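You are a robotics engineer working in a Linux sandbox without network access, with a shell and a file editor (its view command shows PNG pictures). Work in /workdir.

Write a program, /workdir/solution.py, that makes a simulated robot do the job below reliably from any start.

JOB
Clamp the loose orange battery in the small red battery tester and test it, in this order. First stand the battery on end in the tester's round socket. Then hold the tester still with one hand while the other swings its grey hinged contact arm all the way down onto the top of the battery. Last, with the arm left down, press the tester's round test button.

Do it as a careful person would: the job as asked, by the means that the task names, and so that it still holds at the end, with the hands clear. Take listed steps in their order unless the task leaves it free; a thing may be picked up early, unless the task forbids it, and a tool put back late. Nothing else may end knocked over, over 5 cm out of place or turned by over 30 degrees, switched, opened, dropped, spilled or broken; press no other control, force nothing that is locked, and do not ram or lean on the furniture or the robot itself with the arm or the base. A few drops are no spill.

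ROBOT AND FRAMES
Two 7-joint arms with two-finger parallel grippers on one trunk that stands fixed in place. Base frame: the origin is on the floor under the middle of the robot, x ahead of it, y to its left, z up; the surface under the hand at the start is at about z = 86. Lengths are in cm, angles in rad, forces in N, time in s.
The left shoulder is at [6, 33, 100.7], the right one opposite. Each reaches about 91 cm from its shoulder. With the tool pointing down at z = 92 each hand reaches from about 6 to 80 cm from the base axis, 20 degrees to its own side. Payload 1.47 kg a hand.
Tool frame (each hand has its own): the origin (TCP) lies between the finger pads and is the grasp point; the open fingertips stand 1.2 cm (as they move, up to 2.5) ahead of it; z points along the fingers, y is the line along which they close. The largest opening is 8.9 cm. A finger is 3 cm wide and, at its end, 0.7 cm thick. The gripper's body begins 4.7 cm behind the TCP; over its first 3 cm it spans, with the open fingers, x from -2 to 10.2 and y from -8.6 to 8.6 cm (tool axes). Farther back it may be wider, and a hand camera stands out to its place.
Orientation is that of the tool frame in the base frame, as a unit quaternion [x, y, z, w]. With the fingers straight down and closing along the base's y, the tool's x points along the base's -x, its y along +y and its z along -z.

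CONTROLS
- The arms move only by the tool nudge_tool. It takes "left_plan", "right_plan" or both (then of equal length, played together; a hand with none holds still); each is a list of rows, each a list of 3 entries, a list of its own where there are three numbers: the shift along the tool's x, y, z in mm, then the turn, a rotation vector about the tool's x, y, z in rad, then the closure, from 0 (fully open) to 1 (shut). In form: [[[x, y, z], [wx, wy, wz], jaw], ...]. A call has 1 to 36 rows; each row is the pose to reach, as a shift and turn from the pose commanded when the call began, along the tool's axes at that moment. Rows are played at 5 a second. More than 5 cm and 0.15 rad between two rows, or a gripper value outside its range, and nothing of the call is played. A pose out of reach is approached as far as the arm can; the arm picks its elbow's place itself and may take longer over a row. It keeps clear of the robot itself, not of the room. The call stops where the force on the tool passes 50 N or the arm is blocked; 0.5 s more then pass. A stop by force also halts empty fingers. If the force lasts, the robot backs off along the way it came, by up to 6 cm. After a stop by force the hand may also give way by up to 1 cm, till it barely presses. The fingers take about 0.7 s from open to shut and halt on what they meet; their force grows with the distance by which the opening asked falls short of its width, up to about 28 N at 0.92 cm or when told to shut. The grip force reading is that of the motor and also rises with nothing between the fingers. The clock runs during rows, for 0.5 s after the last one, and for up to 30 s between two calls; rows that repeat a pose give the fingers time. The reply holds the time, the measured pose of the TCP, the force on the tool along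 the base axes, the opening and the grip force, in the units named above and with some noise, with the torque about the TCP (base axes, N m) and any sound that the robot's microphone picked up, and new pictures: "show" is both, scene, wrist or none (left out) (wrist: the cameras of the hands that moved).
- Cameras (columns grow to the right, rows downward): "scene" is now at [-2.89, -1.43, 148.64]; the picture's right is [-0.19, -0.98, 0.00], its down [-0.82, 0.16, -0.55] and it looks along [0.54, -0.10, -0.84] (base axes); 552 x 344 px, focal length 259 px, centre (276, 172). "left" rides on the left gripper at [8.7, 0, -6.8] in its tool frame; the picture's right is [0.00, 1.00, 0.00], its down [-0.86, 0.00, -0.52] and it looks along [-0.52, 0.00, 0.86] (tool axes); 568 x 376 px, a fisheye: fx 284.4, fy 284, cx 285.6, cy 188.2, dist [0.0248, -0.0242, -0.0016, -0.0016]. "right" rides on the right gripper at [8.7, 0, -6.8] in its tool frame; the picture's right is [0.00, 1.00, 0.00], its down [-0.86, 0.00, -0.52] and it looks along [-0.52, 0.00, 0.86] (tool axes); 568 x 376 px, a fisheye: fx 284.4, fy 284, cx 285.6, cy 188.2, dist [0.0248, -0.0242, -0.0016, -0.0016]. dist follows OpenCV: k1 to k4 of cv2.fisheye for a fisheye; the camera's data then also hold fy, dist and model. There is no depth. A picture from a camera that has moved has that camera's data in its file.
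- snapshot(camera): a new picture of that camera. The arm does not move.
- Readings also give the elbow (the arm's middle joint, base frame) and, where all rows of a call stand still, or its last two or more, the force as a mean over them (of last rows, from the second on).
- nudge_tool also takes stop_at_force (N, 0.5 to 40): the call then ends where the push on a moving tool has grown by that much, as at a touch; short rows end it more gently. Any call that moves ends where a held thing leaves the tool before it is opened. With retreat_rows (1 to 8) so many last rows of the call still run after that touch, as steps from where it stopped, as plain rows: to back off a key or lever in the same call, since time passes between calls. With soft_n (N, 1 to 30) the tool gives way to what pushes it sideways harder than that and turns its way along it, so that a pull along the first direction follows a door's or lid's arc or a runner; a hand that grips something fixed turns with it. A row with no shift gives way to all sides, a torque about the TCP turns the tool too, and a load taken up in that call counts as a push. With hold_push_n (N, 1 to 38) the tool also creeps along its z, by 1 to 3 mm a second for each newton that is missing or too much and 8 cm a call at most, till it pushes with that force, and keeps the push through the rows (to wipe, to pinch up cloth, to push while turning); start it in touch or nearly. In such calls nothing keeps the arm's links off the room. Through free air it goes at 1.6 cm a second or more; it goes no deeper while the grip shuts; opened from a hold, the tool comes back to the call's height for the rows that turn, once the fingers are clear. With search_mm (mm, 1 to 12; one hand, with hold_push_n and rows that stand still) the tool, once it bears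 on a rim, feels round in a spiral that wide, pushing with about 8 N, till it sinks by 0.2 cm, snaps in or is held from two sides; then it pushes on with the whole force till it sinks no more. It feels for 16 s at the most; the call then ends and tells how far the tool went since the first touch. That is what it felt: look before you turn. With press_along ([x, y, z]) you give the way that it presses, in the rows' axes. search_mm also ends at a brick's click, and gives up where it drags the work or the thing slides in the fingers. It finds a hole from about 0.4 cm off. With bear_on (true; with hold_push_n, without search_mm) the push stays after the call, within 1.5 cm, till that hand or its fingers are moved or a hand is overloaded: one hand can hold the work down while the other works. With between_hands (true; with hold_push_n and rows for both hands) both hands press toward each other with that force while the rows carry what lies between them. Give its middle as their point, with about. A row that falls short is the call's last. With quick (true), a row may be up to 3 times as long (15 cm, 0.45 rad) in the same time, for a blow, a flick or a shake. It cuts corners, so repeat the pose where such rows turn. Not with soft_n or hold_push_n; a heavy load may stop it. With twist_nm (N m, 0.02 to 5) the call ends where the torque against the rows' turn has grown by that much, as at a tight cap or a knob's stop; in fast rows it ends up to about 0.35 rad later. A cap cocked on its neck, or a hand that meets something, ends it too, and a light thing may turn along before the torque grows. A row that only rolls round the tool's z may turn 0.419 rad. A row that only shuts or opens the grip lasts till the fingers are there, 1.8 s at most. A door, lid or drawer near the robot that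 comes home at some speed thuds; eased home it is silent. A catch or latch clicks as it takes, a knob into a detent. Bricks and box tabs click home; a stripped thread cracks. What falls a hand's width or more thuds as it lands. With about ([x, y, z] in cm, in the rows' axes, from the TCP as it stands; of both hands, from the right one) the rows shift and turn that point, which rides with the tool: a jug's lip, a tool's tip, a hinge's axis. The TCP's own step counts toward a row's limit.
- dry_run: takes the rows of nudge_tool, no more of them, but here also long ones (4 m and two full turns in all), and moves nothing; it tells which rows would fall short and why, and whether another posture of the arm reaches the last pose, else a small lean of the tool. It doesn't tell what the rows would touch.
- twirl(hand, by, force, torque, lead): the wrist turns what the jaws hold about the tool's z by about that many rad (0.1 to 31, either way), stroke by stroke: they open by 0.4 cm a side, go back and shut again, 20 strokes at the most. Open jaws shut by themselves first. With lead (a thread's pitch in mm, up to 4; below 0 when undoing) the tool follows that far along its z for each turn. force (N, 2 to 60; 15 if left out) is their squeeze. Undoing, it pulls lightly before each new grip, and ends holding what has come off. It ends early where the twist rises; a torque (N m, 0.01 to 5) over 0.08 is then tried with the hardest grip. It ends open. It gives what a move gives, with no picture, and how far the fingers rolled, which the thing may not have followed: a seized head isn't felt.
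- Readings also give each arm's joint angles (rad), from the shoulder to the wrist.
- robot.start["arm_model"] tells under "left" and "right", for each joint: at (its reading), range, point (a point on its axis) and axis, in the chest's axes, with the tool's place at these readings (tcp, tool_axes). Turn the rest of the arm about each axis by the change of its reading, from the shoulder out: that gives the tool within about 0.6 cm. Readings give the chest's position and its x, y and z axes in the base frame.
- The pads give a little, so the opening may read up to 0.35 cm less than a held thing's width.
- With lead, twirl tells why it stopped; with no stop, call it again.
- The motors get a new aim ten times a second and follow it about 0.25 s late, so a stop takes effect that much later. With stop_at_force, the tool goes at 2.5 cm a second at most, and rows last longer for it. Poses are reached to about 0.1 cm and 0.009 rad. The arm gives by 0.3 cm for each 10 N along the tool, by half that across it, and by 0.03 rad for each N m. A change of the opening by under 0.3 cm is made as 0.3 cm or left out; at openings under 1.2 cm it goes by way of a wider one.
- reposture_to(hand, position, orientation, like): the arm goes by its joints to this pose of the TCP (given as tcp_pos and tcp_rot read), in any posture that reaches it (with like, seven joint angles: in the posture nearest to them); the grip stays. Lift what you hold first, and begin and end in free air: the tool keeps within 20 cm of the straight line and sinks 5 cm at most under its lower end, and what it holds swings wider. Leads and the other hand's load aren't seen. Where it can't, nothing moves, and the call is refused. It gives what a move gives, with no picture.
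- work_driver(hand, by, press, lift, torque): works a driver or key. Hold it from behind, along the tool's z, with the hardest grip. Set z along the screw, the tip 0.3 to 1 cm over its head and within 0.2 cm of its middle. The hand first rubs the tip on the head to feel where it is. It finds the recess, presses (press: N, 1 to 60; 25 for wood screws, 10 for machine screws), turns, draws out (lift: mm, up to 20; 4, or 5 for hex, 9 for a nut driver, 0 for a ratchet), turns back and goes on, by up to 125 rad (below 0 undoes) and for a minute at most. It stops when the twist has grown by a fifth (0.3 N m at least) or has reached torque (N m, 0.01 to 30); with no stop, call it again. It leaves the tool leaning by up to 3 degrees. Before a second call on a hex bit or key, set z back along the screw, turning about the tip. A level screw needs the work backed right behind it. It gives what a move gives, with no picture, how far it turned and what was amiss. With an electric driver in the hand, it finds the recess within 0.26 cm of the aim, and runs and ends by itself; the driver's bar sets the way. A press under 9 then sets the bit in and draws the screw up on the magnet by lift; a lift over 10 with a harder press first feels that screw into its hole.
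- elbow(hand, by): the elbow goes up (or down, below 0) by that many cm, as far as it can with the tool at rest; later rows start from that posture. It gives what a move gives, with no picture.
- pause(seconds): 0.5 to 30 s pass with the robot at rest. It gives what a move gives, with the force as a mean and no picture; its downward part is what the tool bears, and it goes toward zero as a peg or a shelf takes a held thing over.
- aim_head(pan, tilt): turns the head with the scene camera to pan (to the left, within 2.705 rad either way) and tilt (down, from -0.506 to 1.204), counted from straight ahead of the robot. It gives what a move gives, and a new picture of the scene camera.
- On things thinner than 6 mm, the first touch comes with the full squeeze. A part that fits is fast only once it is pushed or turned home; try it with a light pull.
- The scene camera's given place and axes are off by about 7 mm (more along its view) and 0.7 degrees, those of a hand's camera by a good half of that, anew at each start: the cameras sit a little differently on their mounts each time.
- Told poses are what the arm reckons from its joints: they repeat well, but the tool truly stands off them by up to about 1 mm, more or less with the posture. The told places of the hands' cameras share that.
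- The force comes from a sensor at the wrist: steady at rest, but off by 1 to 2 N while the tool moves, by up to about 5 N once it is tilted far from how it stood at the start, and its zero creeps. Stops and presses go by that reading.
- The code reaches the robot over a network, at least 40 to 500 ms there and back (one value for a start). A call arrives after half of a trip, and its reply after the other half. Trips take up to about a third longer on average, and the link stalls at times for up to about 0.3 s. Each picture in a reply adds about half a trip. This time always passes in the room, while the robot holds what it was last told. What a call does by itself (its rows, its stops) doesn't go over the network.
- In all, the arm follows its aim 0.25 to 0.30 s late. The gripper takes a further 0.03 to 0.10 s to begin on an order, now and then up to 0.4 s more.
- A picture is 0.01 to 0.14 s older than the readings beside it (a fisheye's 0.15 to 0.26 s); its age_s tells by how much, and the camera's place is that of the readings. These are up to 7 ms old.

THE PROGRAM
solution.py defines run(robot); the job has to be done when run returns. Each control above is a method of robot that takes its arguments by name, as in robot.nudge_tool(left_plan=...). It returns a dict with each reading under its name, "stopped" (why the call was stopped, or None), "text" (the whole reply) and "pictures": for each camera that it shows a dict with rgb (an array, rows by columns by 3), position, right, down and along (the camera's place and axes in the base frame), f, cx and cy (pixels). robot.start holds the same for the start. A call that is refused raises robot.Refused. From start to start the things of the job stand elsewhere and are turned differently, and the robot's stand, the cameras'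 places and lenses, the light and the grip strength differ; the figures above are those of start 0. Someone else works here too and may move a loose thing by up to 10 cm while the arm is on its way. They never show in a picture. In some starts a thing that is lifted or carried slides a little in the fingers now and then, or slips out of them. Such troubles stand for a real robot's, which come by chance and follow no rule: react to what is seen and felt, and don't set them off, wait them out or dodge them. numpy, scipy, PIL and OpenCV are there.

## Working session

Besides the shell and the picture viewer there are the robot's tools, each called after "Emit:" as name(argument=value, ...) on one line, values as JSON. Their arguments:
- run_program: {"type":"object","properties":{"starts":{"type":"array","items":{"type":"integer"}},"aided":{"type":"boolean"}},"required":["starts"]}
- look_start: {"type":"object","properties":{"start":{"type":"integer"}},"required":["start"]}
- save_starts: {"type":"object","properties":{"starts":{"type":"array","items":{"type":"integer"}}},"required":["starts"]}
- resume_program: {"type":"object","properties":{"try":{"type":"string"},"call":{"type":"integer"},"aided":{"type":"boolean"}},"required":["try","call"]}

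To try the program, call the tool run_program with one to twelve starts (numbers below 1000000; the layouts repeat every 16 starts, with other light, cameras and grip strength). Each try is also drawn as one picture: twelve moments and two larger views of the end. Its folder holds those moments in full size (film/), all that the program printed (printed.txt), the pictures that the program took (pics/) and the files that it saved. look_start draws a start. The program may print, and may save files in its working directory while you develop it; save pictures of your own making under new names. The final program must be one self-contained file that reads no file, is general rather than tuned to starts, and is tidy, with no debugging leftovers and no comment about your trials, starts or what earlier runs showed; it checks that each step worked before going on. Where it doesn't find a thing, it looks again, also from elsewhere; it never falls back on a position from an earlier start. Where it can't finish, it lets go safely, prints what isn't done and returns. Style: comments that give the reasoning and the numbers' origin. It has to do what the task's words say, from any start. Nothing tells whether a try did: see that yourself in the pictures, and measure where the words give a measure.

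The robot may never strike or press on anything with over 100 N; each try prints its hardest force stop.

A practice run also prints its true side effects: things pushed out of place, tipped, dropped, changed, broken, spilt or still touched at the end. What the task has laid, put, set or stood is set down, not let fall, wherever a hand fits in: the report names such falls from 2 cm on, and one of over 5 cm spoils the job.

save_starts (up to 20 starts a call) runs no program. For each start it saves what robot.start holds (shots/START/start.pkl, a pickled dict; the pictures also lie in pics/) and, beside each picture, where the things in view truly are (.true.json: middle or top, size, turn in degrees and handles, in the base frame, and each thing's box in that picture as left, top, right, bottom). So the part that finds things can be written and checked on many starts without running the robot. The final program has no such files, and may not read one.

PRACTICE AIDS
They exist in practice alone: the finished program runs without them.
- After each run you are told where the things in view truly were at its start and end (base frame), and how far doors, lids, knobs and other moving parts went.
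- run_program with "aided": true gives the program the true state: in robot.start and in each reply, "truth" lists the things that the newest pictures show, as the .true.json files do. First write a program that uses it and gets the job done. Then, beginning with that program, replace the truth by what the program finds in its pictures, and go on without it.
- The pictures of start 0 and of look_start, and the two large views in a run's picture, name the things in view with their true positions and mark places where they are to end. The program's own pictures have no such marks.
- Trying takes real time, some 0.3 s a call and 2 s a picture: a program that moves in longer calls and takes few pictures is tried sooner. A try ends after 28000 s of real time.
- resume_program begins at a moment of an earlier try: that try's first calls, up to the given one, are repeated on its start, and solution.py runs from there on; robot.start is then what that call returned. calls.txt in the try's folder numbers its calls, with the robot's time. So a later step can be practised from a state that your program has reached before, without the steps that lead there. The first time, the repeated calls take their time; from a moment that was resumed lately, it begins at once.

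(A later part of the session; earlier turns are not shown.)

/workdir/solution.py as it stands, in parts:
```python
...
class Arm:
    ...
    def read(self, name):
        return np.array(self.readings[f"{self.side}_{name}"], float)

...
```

Emit:
run_program(starts=[27,28,29,30,31,1040,2049,3058,4067,5076,6085,7094])

```text
start 27: the program ran to its end; ended at 198 s after 108 calls; force stops 0; side effects: none; picture: runs/025_start27/film.png
truly, at the start (base frame, cm): rechargeable battery middle [42.5, 7.0, 86.7], turned -90.0 degrees; tester slot top [48.2, -10.4, 87.9], turned 138.0 degrees; battery tester middle [45.1, -8.6, 90.2], turned 138.0 degrees; battery tester contact arm middle [46.7, -12.1, 95.6], turned to 95.0 degrees (shut 0.0, open 95.0); battery tester test button middle [44.6, -6.2, 87.7], slid to -0.0 (shut 0.0, open 0.2); rechargeable battery middle [39.5, -30.0, 86.7], turned -90.0 degrees; rolled socks middle [58.5, -42.0, 88.3]
truly, at the end (base frame, cm): rechargeable battery middle [48.2, -10.4, 90.5], turned -112.0 degrees; tester slot top [48.2, -10.4, 87.9], turned 138.0 degrees; battery tester middle [45.1, -8.6, 90.2], turned 138.0 degrees; battery tester contact arm middle [48.4, -10.1, 93.5], turned to 4.9 degrees (shut 0.0, open 95.0); battery tester test button middle [44.6, -6.2, 87.7], slid to -0.0 (shut 0.0, open 0.2); rechargeable battery middle [39.5, -30.0, 86.7], turned -90.0 degrees; rolled socks middle [58.5, -42.0, 88.3]; press stud middle [59.0, -55.8, 86.6], turned -90.0 degrees
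truly, parts that move: battery tester contact arm turns from 0 (shut) to 95 (open) degrees: 95 at the start, 3.2 to 95 on the way, 4.9 at the end; battery tester test button slides from 0 (shut) to 2 (open) mm: -0 at the start, -0 to 2 on the way, -0 at the end; middle bench drawer slides from 0 (shut) to 328 (open) mm: 0 at the start, 0 to 0 on the way, 0 at the end; battery charger power switch slides from 0 (shut) to 12 (open) mm: 0 at the start, 0 to 0 on the way, 0 at the end; battery charger fast switch slides from 0 (shut) to 12 (open) mm: 0 at the start, 0 to 0 on the way, 0 at the end; wind-up lantern crank turns from 0 (shut) to 360 (open) degrees: -0 at the start, -0 to -0 on the way, -0 at the end; battery charger contact arm turns from 0 (shut) to 95 (open) degrees: 95 at the start, 95 to 95 on the way, 95 at the end; tag printer power switch slides from 0 (shut) to 12 (open) mm: 0 at the start, 0 to 0 on the way, 0 at the end
Done: the battery is clamped in the tester and tested.

start 28: the program ran to its end; ended at 248 s after 132 calls; force stops 0; side effects: none; picture: runs/025_start28/film.png
truly, at the start (base frame, cm): rechargeable battery middle [37.5, 12.0, 86.7], turned -90.0 degrees; tester slot top [43.5, -1.2, 87.9], turned -149.0 degrees; battery tester middle [40.8, -3.6, 90.2], turned -149.0 degrees; battery tester contact arm middle [44.6, -3.2, 95.6], turned to 95.0 degrees (shut 0.0, open 95.0); battery tester test button middle [38.4, -3.4, 87.7], slid to -0.0 (shut 0.0, open 0.2); rechargeable battery middle [34.5, -25.0, 86.7], turned -90.0 degrees; rolled socks middle [53.5, -37.0, 88.3]; middle bench drawer middle [42.2, -8.3, 72.2], slid to 0.0 (shut 0.0, open 32.8); rolled socks middle [62.5, -37.0, 88.6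]; checked tea towel middle [62.7, 24.8, 86.1], its own corners [[50.5, 37.3, 86.1], [50.0, 13.5, 86.1], [74.1, 12.8, 86.1], [74.6, 36.7, 86.1]], 100% lying open
truly, at the end (base frame, cm): rechargeable battery middle [43.4, -1.2, 90.5], turned -39.0 degrees; tester slot top [43.5, -1.2, 87.9], turned -149.0 degrees; battery tester middle [40.8, -3.6, 90.2], turned -149.0 degrees; battery tester contact arm middle [43.3, -0.9, 93.5], turned to 4.6 degrees (shut 0.0, open 95.0); battery tester test button middle [38.4, -3.4, 87.7], slid to -0.0 (shut 0.0, open 0.2); rechargeable battery middle [34.5, -25.0, 86.7], turned -90.0 degrees; rolled socks middle [53.5, -37.0, 88.3]; press stud middle [54.0, -50.8, 86.6], turned -90.0 degrees; press stud middle [54.7, -54.0, 86.6], turned -90.0 degrees; press stud middle [54.0, -57.2, 86.6], turned -90.0 degrees; press stud middle [56.2, -56.4, 86.6], turned -90.0 degrees; press stud middle [57.6, -52.9, 86.6], turned -90.0 degrees; stud tray middle [57.0, -54.0, 86.6], turned -90.0 degrees; press stud middle [57.6, -54.7, 86.6], turned -90.0 degrees; press stud middle [59.0, -49.3, 86.6], turned -90.0 degrees; press stud middle [57.7, -58.0, 86.6], turned -90.0 degrees
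truly, parts that move: battery tester contact arm turns from 0 (shut) to 95 (open) degrees: 95 at the start, 3.4 to 95 on the way, 4.6 at the end; battery tester test button slides from 0 (shut) to 2 (open) mm: -0 at the start, -0 to 2 on the way, -0 at the end; middle bench drawer slides from 0 (shut) to 328 (open) mm: 0 at the start, 0 to 0 on the way, 0 at the end; stud press lever turns from 0 (shut) to 28 (open) degrees: -0 at the start, -0 to -0 on the way, -0 at the end; battery charger power switch slides from 0 (shut) to 12 (open) mm: 0 at the start, 0 to 0 on the way, 0 at the end; felt pads drawer slides from 0 (shut) to 105 (open) mm: 0 at the start, 0 to 0 on the way, 0 at the end; battery charger fast switch slides from 0 (shut) to 12 (open) mm: 0 at the start, 0 to 0 on the way, 0 at the end; rubber feet drawer slides from 0 (shut) to 105 (open) mm: 0 at the start, 0 to 0 on the way, 0 at the end
Trying to stand it in the socket: the tester isn't seen where it stood
Done: the battery is clamped in the tester and tested.

start 29: the program ran to its end; ended at 201 s after 108 calls; force stops 0; side effects: none; picture: runs/025_start29/film.png
truly, at the start (base frame, cm): rechargeable battery middle [37.5, 2.0, 86.7], turned -90.0 degrees; tester slot top [33.4, -13.6, 87.9], turned 2.0 degrees; battery tester middle [36.9, -12.7, 90.2], turned 2.0 degrees; battery tester contact arm middle [33.3, -11.3, 95.6], turned to 95.0 degrees (shut 0.0, open 95.0); battery tester test button middle [38.9, -14.0, 87.7], slid to -0.0 (shut 0.0, open 0.2); rechargeable battery middle [34.5, -35.0, 86.7], turned -90.0 degrees; rolled socks middle [53.5, -47.0, 88.3]; rolled socks middle [62.5, -47.0, 88.6]; checked tea towel middle [62.7, 14.8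, 86.1], its own corners [[50.5, 27.3, 86.1], [50.0, 3.5, 86.1], [74.1, 2.8, 86.1], [74.6, 26.7, 86.1]], 100% lying open; press stud middle [54.0, -60.8, 86.6], turned -90.0 degrees; middle bench drawer middle [42.2, -18.3, 72.2], slid to 0.0 (shut 0.0, open 32.8)
truly, at the end (base frame, cm): rechargeable battery middle [33.5, -13.7, 90.5], turned 114.0 degrees; tester slot top [33.5, -13.7, 87.9], turned 3.0 degrees; battery tester middle [36.9, -12.8, 90.2], turned 3.0 degrees; battery tester contact arm middle [33.5, -14.0, 93.5], turned to 5.1 degrees (shut 0.0, open 95.0); battery tester test button middle [39.0, -14.1, 87.7], slid to -0.0 (shut 0.0, open 0.2); rechargeable battery middle [34.5, -35.0, 86.7], turned -90.0 degrees; rolled socks middle [53.5, -47.0, 88.3]; press stud middle [54.0, -60.8, 86.6], turned -90.0 degrees; rolled socks middle [62.5, -47.0, 88.6]
truly, parts that move: battery tester contact arm turns from 0 (shut) to 95 (open) degrees: 95 at the start, 3.1 to 95 on the way, 5.1 at the end; battery tester test button slides from 0 (shut) to 2 (open) mm: -0 at the start, -0 to 2 on the way, -0 at the end; middle bench drawer slides from 0 (shut) to 328 (open) mm: 0 at the start, 0 to 0 on the way, 0 at the end; left bench drawer slides from 0 (shut) to 328 (open) mm: 0 at the start, 0 to 0 on the way, 0 at the end; battery charger power switch slides from 0 (shut) to 12 (open) mm: 0 at the start, 0 to 0 on the way, 0 at the end; wind-up lantern power switch slides from 0 (shut) to 12 (open) mm: -0 at the start, -0 to -0 on the way, -0 at the end
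Done: the battery is clamped in the tester and tested.

start 30: the program ran to its end; ended at 222 s after 111 calls; force stops 0; side effects: none; picture: runs/025_start30/film.png
truly, at the start (base frame, cm): rechargeable battery middle [37.5, 12.0, 86.7], turned -90.0 degrees; tester slot top [28.5, 1.4, 87.9], turned -38.0 degrees; battery tester middle [31.8, -0.2, 90.2], turned -38.0 degrees; battery tester contact arm middle [30.0, 3.2, 95.6], turned to 95.0 degrees (shut 0.0, open 95.0); battery tester test button middle [32.4, -2.6, 87.7], slid to -0.0 (shut 0.0, open 0.2); rechargeable battery middle [34.5, -25.0, 86.7], turned -90.0 degrees; rolled socks middle [53.5, -37.0, 88.3]
truly, at the end (base frame, cm): rechargeable battery middle [28.4, 1.1, 90.5], turned 72.0 degrees; tester slot top [28.4, 1.1, 87.9], turned -38.0 degrees; battery tester middle [31.7, -0.4, 90.2], turned -38.0 degrees; battery tester contact arm middle [28.2, 0.8, 93.5], turned to 4.8 degrees (shut 0.0, open 95.0); battery tester test button middle [32.3, -2.8, 87.7], slid to -0.0 (shut 0.0, open 0.2); rechargeable battery middle [34.5, -25.0, 86.7], turned -90.0 degrees; rolled socks middle [53.5, -37.0, 88.3]; press stud middle [54.0, -50.8, 86.6], turned -90.0 degrees; stud press lever middle [60.4, -72.0, 112.7], turned to -0.0 degrees (shut 0.0, open 28.0); press stud middle [54.7, -54.0, 86.6], turned -90.0 degrees; press stud middle [54.0, -57.2, 86.6], turned -90.0 degrees; press stud middle [56.2, -56.4, 86.6], turned -90.0 degrees; press stud middle [57.6, -52.9, 86.6], turned -90.0 degrees; stud tray middle [57.0, -54.0, 86.6], turned -90.0 degrees; press stud middle [57.6, -54.7, 86.6], turned -90.0 degrees; press stud middle [59.0, -49.3, 86.6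], turned -90.0 degrees
truly, parts that move: battery tester contact arm turns from 0 (shut) to 95 (open) degrees: 95 at the start, 3 to 95 on the way, 4.8 at the end; battery tester test button slides from 0 (shut) to 2 (open) mm: -0 at the start, -0 to 2 on the way, -0 at the end; stud press lever turns from 0 (shut) to 28 (open) degrees: -0 at the start, -0 to -0 on the way, -0 at the end; middle bench drawer slides from 0 (shut) to 328 (open) mm: 0 at the start, 0 to 0 on the way, 0 at the end; left bench drawer slides from 0 (shut) to 328 (open) mm: 0 at the start, 0 to 0 on the way, 0 at the end; battery charger power switch slides from 0 (shut) to 12 (open) mm: 0 at the start, 0 to 0 on the way, 0 at the end
Done: the battery is clamped in the tester and tested.

start 31: the program ran to its end; ended at 215 s after 111 calls; force stops 0; side effects: none; picture: runs/025_start31/film.png
truly, at the start (base frame, cm): rechargeable battery middle [37.5, 12.0, 86.7], turned -90.0 degrees; tester slot top [33.1, -3.7, 87.9], turned -11.0 degrees; battery tester middle [36.6, -3.7, 90.2], turned -11.0 degrees; battery tester contact arm middle [33.5, -1.5, 95.6], turned to 95.0 degrees (shut 0.0, open 95.0); battery tester test button middle [38.3, -5.5, 87.7], slid to -0.0 (shut 0.0, open 0.2); rechargeable battery middle [34.5, -25.0, 86.7], turned -90.0 degrees; checked tea towel middle [62.7, 24.8, 86.1], its own corners [[50.5, 37.3, 86.1], [50.0, 13.5, 86.1], [74.1, 12.8, 86.1], [74.6, 36.7, 86.1]], 100% lying open; rolled socks middle [53.5, -37.0, 88.3]
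truly, at the end (base frame, cm): rechargeable battery middle [33.1, -3.8, 90.5], turned 100.0 degrees; tester slot top [33.1, -3.8, 87.9], turned -11.0 degrees; battery tester middle [36.7, -3.8, 90.2], turned -11.0 degrees; battery tester contact arm middle [33.1, -4.2, 93.5], turned to 4.7 degrees (shut 0.0, open 95.0); battery tester test button middle [38.4, -5.6, 87.7], slid to -0.0 (shut 0.0, open 0.2); rechargeable battery middle [34.5, -25.0, 86.7], turned -90.0 degrees; rolled socks middle [53.5, -37.0, 88.3]; press stud middle [54.0, -50.8, 86.6], turned -90.0 degrees; press stud middle [54.7, -54.0, 86.6], turned -90.0 degrees; press stud middle [54.0, -57.2, 86.6], turned -90.0 degrees; press stud middle [56.2, -56.4, 86.6], turned -90.0 degrees; press stud middle [57.6, -52.9, 86.6], turned -90.0 degrees; stud tray middle [57.0, -54.0, 86.6], turned -90.0 degrees; press stud middle [57.6, -54.7, 86.6], turned -90.0 degrees; press stud middle [59.0, -49.3, 86.6], turned -90.0 degrees; press stud middle [57.7, -58.0, 86.6], turned -90.0 degrees
truly, parts that move: battery tester contact arm turns from 0 (shut) to 95 (open) degrees: 95 at the start, 3.3 to 95 on the way, 4.7 at the end; battery tester test button slides from 0 (shut) to 2 (open) mm: -0 at the start, -0 to 2 on the way, -0 at the end; stud press lever turns from 0 (shut) to 28 (open) degrees: -0 at the start, -0 to -0 on the way, -0 at the end; middle bench drawer slides from 0 (shut) to 328 (open) mm: 0 at the start, 0 to 0 on the way, 0 at the end; left bench drawer slides from 0 (shut) to 328 (open) mm: 0 at the start, 0 to 0 on the way, 0 at the end; battery charger power switch slides from 0 (shut) to 12 (open) mm: 0 at the start, 0 to 0 on the way, 0 at the end; battery charger fast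 switch slides from 0 (shut) to 12 (open) mm: 0 at the start, 0 to 0 on the way, 0 at the end; wind-up lantern power switch slides from 0 (shut) to 12 (open) mm: -0 at the start, -0 to -0 on the way, -0 at the end
Done: the battery is clamped in the tester and tested.

start 1040: the program ran to its end; ended at 274 s after 146 calls; force stops 0; side effects: none; picture: runs/025_start1040/film.png
truly, at the start (base frame, cm): rechargeable battery middle [37.5, 7.0, 86.7], turned -90.0 degrees; tester slot top [42.2, -5.6, 87.9], turned -167.0 degrees; battery tester middle [39.0, -7.1, 90.2], turned -167.0 degrees; battery tester contact arm middle [42.7, -7.8, 95.6], turned to 95.0 degrees (shut 0.0, open 95.0); battery tester test button middle [36.7, -6.1, 87.7], slid to -0.0 (shut 0.0, open 0.2); rechargeable battery middle [34.5, -30.0, 86.7], turned -90.0 degrees; rolled socks middle [53.5, -42.0, 88.3]; checked tea towel middle [62.7, 19.8, 86.1], its own corners [[50.5, 32.3, 86.1], [50.0, 8.5, 86.1], [74.1, 7.8, 86.1], [74.6, 31.7, 86.1]], 100% lying open
truly, at the end (base frame, cm): rechargeable battery middle [42.3, -5.5, 90.5], turned -77.0 degrees; tester slot top [42.3, -5.6, 87.9], turned -167.0 degrees; battery tester middle [39.1, -7.1, 90.2], turned -167.0 degrees; battery tester contact arm middle [42.2, -5.2, 93.5], turned to 5.1 degrees (shut 0.0, open 95.0); battery tester test button middle [36.8, -6.1, 87.7], slid to -0.0 (shut 0.0, open 0.2); rechargeable battery middle [34.5, -30.0, 86.7], turned -90.0 degrees; rolled socks middle [53.5, -42.0, 88.3]; press stud middle [54.0, -55.8, 86.6], turned -90.0 degrees; press stud middle [54.7, -59.0, 86.6], turned -90.0 degrees; press stud middle [54.0, -62.2, 86.6], turned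 -90.0 degrees; press stud middle [57.6, -57.9, 86.6], turned -90.0 degrees; press stud middle [59.0, -54.3, 86.6], turned -90.0 degrees; stud tray middle [57.0, -59.0, 86.6], turned -90.0 degrees; press stud middle [56.2, -61.4, 86.6], turned -90.0 degrees; stud press lever middle [60.4, -77.0, 112.7], turned to -0.0 degrees (shut 0.0, open 28.0); press stud middle [57.6, -59.7, 86.6], turned -90.0 degrees
truly, parts that move: battery tester contact arm turns from 0 (shut) to 95 (open) degrees: 95 at the start, 3.3 to 95 on the way, 5.1 at the end; battery tester test button slides from 0 (shut) to 2 (open) mm: -0 at the start, -0 to 2 on the way, -0 at the end; stud press lever turns from 0 (shut) to 28 (open) degrees: -0 at the start, -0 to -0 on the way, -0 at the end; middle bench drawer slides from 0 (shut) to 328 (open) mm: 0 at the start, 0 to 0 on the way, 0 at the end; battery charger power switch slides from 0 (shut) to 12 (open) mm: 0 at the start, 0 to 0 on the way, 0 at the end; battery charger fast switch slides from 0 (shut) to 12 (open) mm: 0 at the start, 0 to 0 on the way, 0 at the end; felt pads drawer slides from 0 (shut) to 105 (open) mm: 0 at the start, 0 to 0 on the way, 0 at the end; left bench drawer slides from 0 (shut) to 328 (open) mm: 0 at the start, 0 to 0 on the way, 0 at the end
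Trying to stand it in the socket: the battery has slipped out of the fingers
Trying to stand it in the socket: the battery has slipped out of the fingers
Done: the battery is clamped in the tester and tested.

start 2049: the program ran to its end; ended at 295 s after 148 calls; force stops 0; side effects: none; picture: runs/025_start2049/film.png
truly, at the start (base frame, cm): rechargeable battery middle [37.5, 12.0, 86.7], turned -90.0 degrees; tester slot top [50.1, -1.2, 87.9], turned -166.0 degrees; battery tester middle [46.9, -2.9, 90.2], turned -166.0 degrees; battery tester contact arm middle [50.6, -3.4, 95.6], turned to 95.0 degrees (shut 0.0, open 95.0); battery tester test button middle [44.6, -1.9, 87.7], slid to -0.0 (shut 0.0, open 0.2); rechargeable battery middle [34.5, -25.0, 86.7], turned -90.0 degrees; rolled socks middle [53.5, -37.0, 88.3]; checked tea towel middle [62.7, 24.8, 86.1], its own corners [[50.5, 37.3, 86.1], [50.0, 13.5, 86.1], [74.1, 12.8, 86.1], [74.6, 36.7, 86.1]], 100% lying open
truly, at the end (base frame, cm): rechargeable battery middle [50.1, -1.1, 90.5], turned -73.0 degrees; tester slot top [50.1, -1.2, 87.9], turned -165.0 degrees; battery tester middle [46.9, -2.8, 90.2], turned -165.0 degrees; battery tester contact arm middle [50.0, -0.9, 93.5], turned to 5.1 degrees (shut 0.0, open 95.0); battery tester test button middle [44.6, -1.9, 87.7], slid to -0.0 (shut 0.0, open 0.2); rechargeable battery middle [34.5, -25.0, 86.7], turned -90.0 degrees; rolled socks middle [53.5, -37.0, 88.3]; press stud middle [54.0, -50.8, 86.6], turned -90.0 degrees; press stud middle [54.7, -54.0, 86.6], turned -90.0 degrees; press stud middle [54.0, -57.2, 86.6], turned -90.0 degrees; press stud middle [56.2, -56.4, 86.6], turned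 -90.0 degrees; press stud middle [57.6, -52.9, 86.6], turned -90.0 degrees; stud tray middle [57.0, -54.0, 86.6], turned -90.0 degrees; press stud middle [57.6, -54.7, 86.6], turned -90.0 degrees; press stud middle [59.0, -49.3, 86.6], turned -90.0 degrees; press stud middle [57.7, -58.0, 86.6], turned -90.0 degrees
truly, parts that move: battery tester contact arm turns from 0 (shut) to 95 (open) degrees: 95 at the start, 3.6 to 95 on the way, 5.1 at the end; battery tester test button slides from 0 (shut) to 2 (open) mm: -0 at the start, -0 to 2 on the way, -0 at the end; battery charger power switch slides from 0 (shut) to 12 (open) mm: 0 at the start, 0 to 0 on the way, 0 at the end; middle bench drawer slides from 0 (shut) to 328 (open) mm: 0 at the start, 0 to 0 on the way, 0 at the end; battery charger fast switch slides from 0 (shut) to 12 (open) mm: 0 at the start, 0 to 0 on the way, 0 at the end; battery charger contact arm turns from 0 (shut) to 95 (open) degrees: 95 at the start, 95 to 95 on the way, 95 at the end; wind-up lantern power switch slides from 0 (shut) to 12 (open) mm: -0 at the start, -0 to -0 on the way, -0 at the end; wind-up lantern crank turns from 0 (shut) to 360 (open) degrees: -0 at the start, -0 to -0 on the way, -0 at the end
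Trying to stand it in the socket: the battery has slipped out of the fingers
Trying to stand it in the socket: the left arm's swing ended early: stopped (left hand): the held thing left the tool; the commanded pose is now the measured one
Trying to stand it in the socket: the battery has slipped out of the fingers
Done: the battery is clamped in the tester and tested.

start 3058: the program ran to its end; ended at 194 s after 110 calls; force stops 0; side effects: none; picture: runs/025_start3058/film.png
truly, at the start (base frame, cm): rechargeable battery middle [37.5, 2.0, 86.7], turned -90.0 degrees; tester slot top [43.9, -3.1, 87.9], turned -141.0 degrees; battery tester middle [41.7, -5.9, 90.2], turned -141.0 degrees; battery tester contact arm middle [45.3, -4.9, 95.6], turned to 95.0 degrees (shut 0.0, open 95.0); battery tester test button middle [39.2, -6.0, 87.7], slid to -0.0 (shut 0.0, open 0.2); rechargeable battery middle [34.5, -35.0, 86.7], turned -90.0 degrees; checked tea towel middle [62.7, 14.8, 86.1], its own corners [[50.5, 27.3, 86.1], [50.0, 3.5, 86.1], [74.1, 2.8, 86.1], [74.6, 26.7, 86.1]], 100% lying open; rolled socks middle [53.5, -47.0, 88.3]
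truly, at the end (base frame, cm): rechargeable battery middle [43.9, -3.1, 90.5], turned -22.0 degrees; tester slot top [43.9, -3.1, 87.9], turned -141.0 degrees; battery tester middle [41.7, -5.9, 90.2], turned -141.0 degrees; battery tester contact arm middle [43.7, -2.8, 93.5], turned to 4.7 degrees (shut 0.0, open 95.0); battery tester test button middle [39.2, -6.0, 87.7], slid to -0.0 (shut 0.0, open 0.2); rechargeable battery middle [34.5, -35.0, 86.7], turned -90.0 degrees; rolled socks middle [53.5, -47.0, 88.3]; press stud middle [54.0, -60.8, 86.6], turned -90.0 degrees; press stud middle [54.7, -64.0, 86.6], turned -90.0 degrees; rolled socks middle [62.5, -47.0, 88.6]; press stud middle [59.0, -59.3, 86.6], turned -90.0 degrees; press stud middle [54.0, -67.2, 86.6], turned -90.0 degrees
truly, parts that move: battery tester contact arm turns from 0 (shut) to 95 (open) degrees: 95 at the start, 3.4 to 95 on the way, 4.7 at the end; battery tester test button slides from 0 (shut) to 2 (open) mm: -0 at the start, -0 to 2 on the way, -0 at the end; middle bench drawer slides from 0 (shut) to 328 (open) mm: 0 at the start, 0 to 0 on the way, 0 at the end; battery charger power switch slides from 0 (shut) to 12 (open) mm: 0 at the start, 0 to 0 on the way, 0 at the end; wind-up lantern power switch slides from 0 (shut) to 12 (open) mm: -0 at the start, -0 to -0 on the way, -0 at the end; left bench drawer slides from 0 (shut) to 328 (open) mm: 0 at the start, 0 to 0 on the way, 0 at the end; wind-up lantern crank turns from 0 (shut) to 360 (open) degrees: -0 at the start, -0 to -0 on the way, -0 at the end; battery charger fast switch slides from 0 (shut) to 12 (open) mm: 0 at the start, 0 to 0 on the way, 0 at the end
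Done: the battery is clamped in the tester and tested.

start 4067: the program ran to its end; ended at 216 s after 109 calls; force stops 0; side effects: none; picture: runs/025_start4067/film.png
truly, at the start (base frame, cm): rechargeable battery middle [37.5, 2.0, 86.7], turned -90.0 degrees; tester slot top [44.2, 3.8, 87.9], turned -78.0 degrees; battery tester middle [45.6, 0.5, 90.2], turned -78.0 degrees; battery tester contact arm middle [46.4, 4.3, 95.6], turned to 95.0 degrees (shut 0.0, open 95.0); battery tester test button middle [44.7, -1.7, 87.7], slid to -0.0 (shut 0.0, open 0.2); rechargeable battery middle [34.5, -35.0, 86.7], turned -90.0 degrees; middle bench drawer middle [42.2, -18.3, 72.2], slid to 0.0 (shut 0.0, open 32.8); checked tea towel middle [62.7, 14.8, 86.1], its own corners [[50.5, 27.3, 86.1], [50.0, 3.5, 86.1], [74.1, 2.8, 86.1], [74.6, 26.7, 86.1]], 100% lying open; rolled socks middle [53.5, -47.0, 88.3]
truly, at the end (base frame, cm): rechargeable battery middle [44.2, 3.9, 90.5], turned 23.0 degrees; tester slot top [44.2, 3.8, 87.9], turned -77.0 degrees; battery tester middle [45.7, 0.6, 90.2], turned -77.0 degrees; battery tester contact arm middle [43.9, 3.8, 93.5], turned to 4.1 degrees (shut 0.0, open 95.0); rechargeable battery middle [34.5, -35.0, 86.7], turned -90.0 degrees; rolled socks middle [53.5, -47.0, 88.3]; press stud middle [54.0, -60.8, 86.6], turned -90.0 degrees; press stud middle [54.7, -64.0, 86.6], turned -90.0 degrees; rolled socks middle [62.5, -47.0, 88.6]; press stud middle [59.0, -59.3, 86.6], turned -90.0 degrees; press stud middle [54.0, -67.2, 86.6], turned -90.0 degrees
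truly, parts that move: battery tester contact arm turns from 0 (shut) to 95 (open) degrees: 95 at the start, 3.5 to 95 on the way, 4.1 at the end; battery tester test button slides from 0 (shut) to 2 (open) mm: -0 at the start, -0 to 2 on the way, -0 at the end; middle bench drawer slides from 0 (shut) to 328 (open) mm: 0 at the start, 0 to 0 on the way, 0 at the end; wind-up lantern power switch slides from 0 (shut) to 12 (open) mm: -0 at the start, -0 to -0 on the way, -0 at the end; battery charger power switch slides from 0 (shut) to 12 (open) mm: 0 at the start, 0 to 0 on the way, 0 at the end; left bench drawer slides from 0 (shut) to 328 (open) mm: 0 at the start, 0 to 0 on the way, 0 at the end; battery charger fast switch slides from 0 (shut) to 12 (open) mm: 0 at the start, 0 to 0 on the way, 0 at the end; wind-up lantern crank turns from 0 (shut) to 360 (open) degrees: -0 at the start, -0 to -0 on the way, -0 at the end
Done: the battery is clamped in the tester and tested.

start 5076: the program ran to its end; ended at 206 s after 108 calls; force stops 0; side effects: none; picture: runs/025_start5076/film.png
truly, at the start (base frame, cm): rechargeable battery middle [42.5, 7.0, 86.7], turned -90.0 degrees; tester slot top [46.4, -6.3, 87.9], turned -15.0 degrees; battery tester middle [50.0, -6.5, 90.2], turned -15.0 degrees; battery tester contact arm middle [47.0, -4.1, 95.6], turned to 95.0 degrees (shut 0.0, open 95.0); battery tester test button middle [51.5, -8.4, 87.7], slid to -0.0 (shut 0.0, open 0.2); rechargeable battery middle [39.5, -30.0, 86.7], turned -90.0 degrees
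truly, at the end (base frame, cm): rechargeable battery middle [46.4, -6.4, 90.5], turned 85.0 degrees; tester slot top [46.4, -6.3, 87.9], turned -15.0 degrees; battery tester middle [50.0, -6.5, 90.2], turned -15.0 degrees; battery tester contact arm middle [46.3, -6.7, 93.5], turned to 4.5 degrees (shut 0.0, open 95.0); battery tester test button middle [51.5, -8.4, 87.7], slid to -0.0 (shut 0.0, open 0.2); rechargeable battery middle [39.5, -30.0, 86.7], turned -90.0 degrees; rolled socks middle [58.5, -42.0, 88.3]
truly, parts that move: battery tester contact arm turns from 0 (shut) to 95 (open) degrees: 95 at the start, 3.5 to 95 on the way, 4.5 at the end; battery tester test button slides from 0 (shut) to 2 (open) mm: -0 at the start, -0 to 2 on the way, -0 at the end; middle bench drawer slides from 0 (shut) to 328 (open) mm: 0 at the start, 0 to 0 on the way, 0 at the end; battery charger power switch slides from 0 (shut) to 12 (open) mm: 0 at the start, 0 to 0 on the way, 0 at the end; wind-up lantern power switch slides from 0 (shut) to 12 (open) mm: -0 at the start, -0 to -0 on the way, -0 at the end; battery charger fast switch slides from 0 (shut) to 12 (open) mm: 0 at the start, 0 to 0 on the way, 0 at the end; left bench drawer slides from 0 (shut) to 328 (open) mm: 0 at the start, 0 to 0 on the way, 0 at the end; battery charger contact arm turns from 0 (shut) to 95 (open) degrees: 95 at the start, 95 to 95 on the way, 95 at the end
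Done: the battery is clamped in the tester and tested.

start 6085: the program ran to its end; ended at 190 s after 108 calls; force stops 0; side effects: none; picture: runs/025_start6085/film.png
truly, at the start (base frame, cm): rechargeable battery middle [37.5, 7.0, 86.7], turned -90.0 degrees; tester slot top [37.4, -13.0, 87.9], turned 112.0 degrees; battery tester middle [35.4, -10.0, 90.2], turned 112.0 degrees; battery tester contact arm middle [35.3, -13.8, 95.6], turned to 95.0 degrees (shut 0.0, open 95.0); battery tester test button middle [36.0, -7.6, 87.7], slid to -0.0 (shut 0.0, open 0.2); rechargeable battery middle [34.5, -30.0, 86.7], turned -90.0 degrees; checked tea towel middle [62.7, 19.8, 86.1], its own corners [[50.4, 32.3, 86.1], [50.0, 8.5, 86.1], [74.1, 7.8, 86.1], [74.6, 31.7, 86.1]], 100% lying open; rolled socks middle [53.6, -42.0, 88.3]; middle bench drawer middle [42.2, -13.2, 72.2], slid to 0.0 (shut 0.0, open 32.8)
truly, at the end (base frame, cm): rechargeable battery middle [37.3, -13.0, 90.5], turned -149.0 degrees; tester slot top [37.3, -13.1, 87.9], turned 111.0 degrees; battery tester middle [35.3, -10.1, 90.2], turned 111.0 degrees; battery tester contact arm middle [37.6, -12.9, 93.5], turned to 4.7 degrees (shut 0.0, open 95.0); battery tester test button middle [35.9, -7.7, 87.7], slid to -0.0 (shut 0.0, open 0.2); rechargeable battery middle [34.5, -30.0, 86.7], turned -90.0 degrees; rolled socks middle [53.6, -42.0, 88.3]; press stud middle [54.0, -55.8, 86.6], turned -90.0 degrees; press stud middle [54.7, -59.0, 86.6], turned -90.0 degrees; press stud middle [54.0, -62.2, 86.6], turned -90.0 degrees; felt pads drawer middle [42.0, -85.5, 131.1], slid to 0.0 (shut 0.0, open 10.5); press stud middle [57.6, -57.9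, 86.6], turned -90.0 degrees; press stud middle [59.0, -54.3, 86.6], turned -90.0 degrees; stud tray middle [57.0, -59.0, 86.6], turned -90.0 degrees; press stud middle [56.2, -61.4, 86.6], turned -90.0 degrees; stud press lever middle [60.4, -77.0, 112.7], turned to -0.0 degrees (shut 0.0, open 28.0)
truly, parts that move: battery tester contact arm turns from 0 (shut) to 95 (open) degrees: 95 at the start, 3.6 to 95 on the way, 4.7 at the end; battery tester test button slides from 0 (shut) to 2 (open) mm: -0 at the start, -0 to 2 on the way, -0 at the end; middle bench drawer slides from 0 (shut) to 328 (open) mm: 0 at the start, 0 to 0 on the way, 0 at the end; stud press lever turns from 0 (shut) to 28 (open) degrees: -0 at the start, -0 to -0 on the way, -0 at the end; battery charger power switch slides from 0 (shut) to 12 (open) mm: 0 at the start, 0 to 0 on the way, 0 at the end; battery charger fast switch slides from 0 (shut) to 12 (open) mm: 0 at the start, 0 to 0 on the way, 0 at the end; felt pads drawer slides from 0 (shut) to 105 (open) mm: 0 at the start, 0 to 0 on the way, 0 at the end; battery charger contact arm turns from 0 (shut) to 95 (open) degrees: 95 at the start, 95 to 95 on the way, 95 at the end
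Done: the battery is clamped in the tester and tested.

start 7094: the program ran to its end; ended at 214 s after 111 calls; force stops 0; side effects: none; picture: runs/025_start7094/film.png
truly, at the start (base frame, cm): rechargeable battery middle [42.5, 12.0, 86.7], turned -90.0 degrees; tester slot top [50.4, -7.0, 87.9], turned 41.0 degrees; battery tester middle [52.5, -4.1, 90.2], turned 41.0 degrees; battery tester contact arm middle [48.9, -5.3, 95.6], turned to 95.0 degrees (shut 0.0, open 95.0); battery tester test button middle [55.0, -3.9, 87.7], slid to -0.0 (shut 0.0, open 0.2); rechargeable battery middle [39.5, -25.0, 86.7], turned -90.0 degrees; rolled socks middle [58.5, -37.0, 88.3]; checked tea towel middle [67.7, 24.8, 86.1], its own corners [[55.5, 37.3, 86.1], [55.0, 13.5, 86.1], [79.1, 12.8, 86.1], [79.6, 36.7, 86.1]], 100% lying open
truly, at the end (base frame, cm): rechargeable battery middle [50.5, -7.1, 90.5], turned 143.0 degrees; tester slot top [50.4, -7.0, 87.9], turned 41.0 degrees; battery tester middle [52.6, -4.2, 90.2], turned 41.0 degrees; battery tester contact arm middle [50.7, -7.3, 93.5], turned to 5.0 degrees (shut 0.0, open 95.0); battery tester test button middle [55.0, -3.9, 87.7], slid to -0.0 (shut 0.0, open 0.2); rechargeable battery middle [39.5, -25.0, 86.7], turned -90.0 degrees; rolled socks middle [58.5, -37.0, 88.3]; press stud middle [59.0, -50.8, 86.6], turned -90.0 degrees; press stud middle [59.7, -54.0, 86.6], turned -90.0 degrees; press stud middle [59.0, -57.2, 86.6], turned -90.0 degrees; stud press lever middle [65.4, -72.0, 112.7], turned to -0.0 degrees (shut 0.0, open 28.0)
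truly, parts that move: battery tester contact arm turns from 0 (shut) to 95 (open) degrees: 95 at the start, 3.4 to 95 on the way, 5 at the end; battery tester test button slides from 0 (shut) to 2 (open) mm: -0 at the start, -0 to 2 on the way, -0 at the end; middle bench drawer slides from 0 (shut) to 328 (open) mm: 0 at the start, 0 to 0 on the way, 0 at the end; battery charger power switch slides from 0 (shut) to 12 (open) mm: 0 at the start, 0 to 0 on the way, 0 at the end; battery charger fast switch slides from 0 (shut) to 12 (open) mm: 0 at the start, 0 to 0 on the way, 0 at the end; stud press lever turns from 0 (shut) to 28 (open) degrees: -0 at the start, -0 to -0 on the way, -0 at the end; battery charger contact arm turns from 0 (shut) to 95 (open) degrees: 95 at the start, 95 to 95 on the way, 95 at the end; left bench drawer slides from 0 (shut) to 328 (open) mm: 0 at the start, 0 to 0 on the way, 0 at the end
Done: the battery is clamped in the tester and tested.
```

```bash
cd /workdir && wc -l solution.py && python -c "import ast;ast.parse(open('solution.py').read());print('ok')" && grep -n -i -E "open\(|imwrite|\.save\(|truth|trace|debug|start [0-9]|earlier run|trial" solution.py; ls runs | tail -15; cat runs/025_start2049/printed.txt; echo ---; cat runs/025_start1040/printed.txt; echo ---; cat runs/025_start28/printed.txt
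```

```text
1463 solution.py
ok
024_start2
024_start5
024_start6
025_start1040
025_start2049
025_start27
025_start28
025_start29
025_start30
025_start3058
025_start31
025_start4067
025_start5076
025_start6085
025_start7094
Trying to stand it in the socket: the battery has slipped out of the fingers
Trying to stand it in the socket: the left arm's swing ended early: stopped (left hand): the held thing left the tool; the commanded pose is now the measured one
Trying to stand it in the socket: the battery has slipped out of the fingers
Done: the battery is clamped in the tester and tested.
---
Trying to stand it in the socket: the battery has slipped out of the fingers
Trying to stand it in the socket: the battery has slipped out of the fingers
Done: the battery is clamped in the tester and tested.
---
Trying to stand it in the socket: the tester isn't seen where it stood
Done: the battery is clamped in the tester and tested.
```

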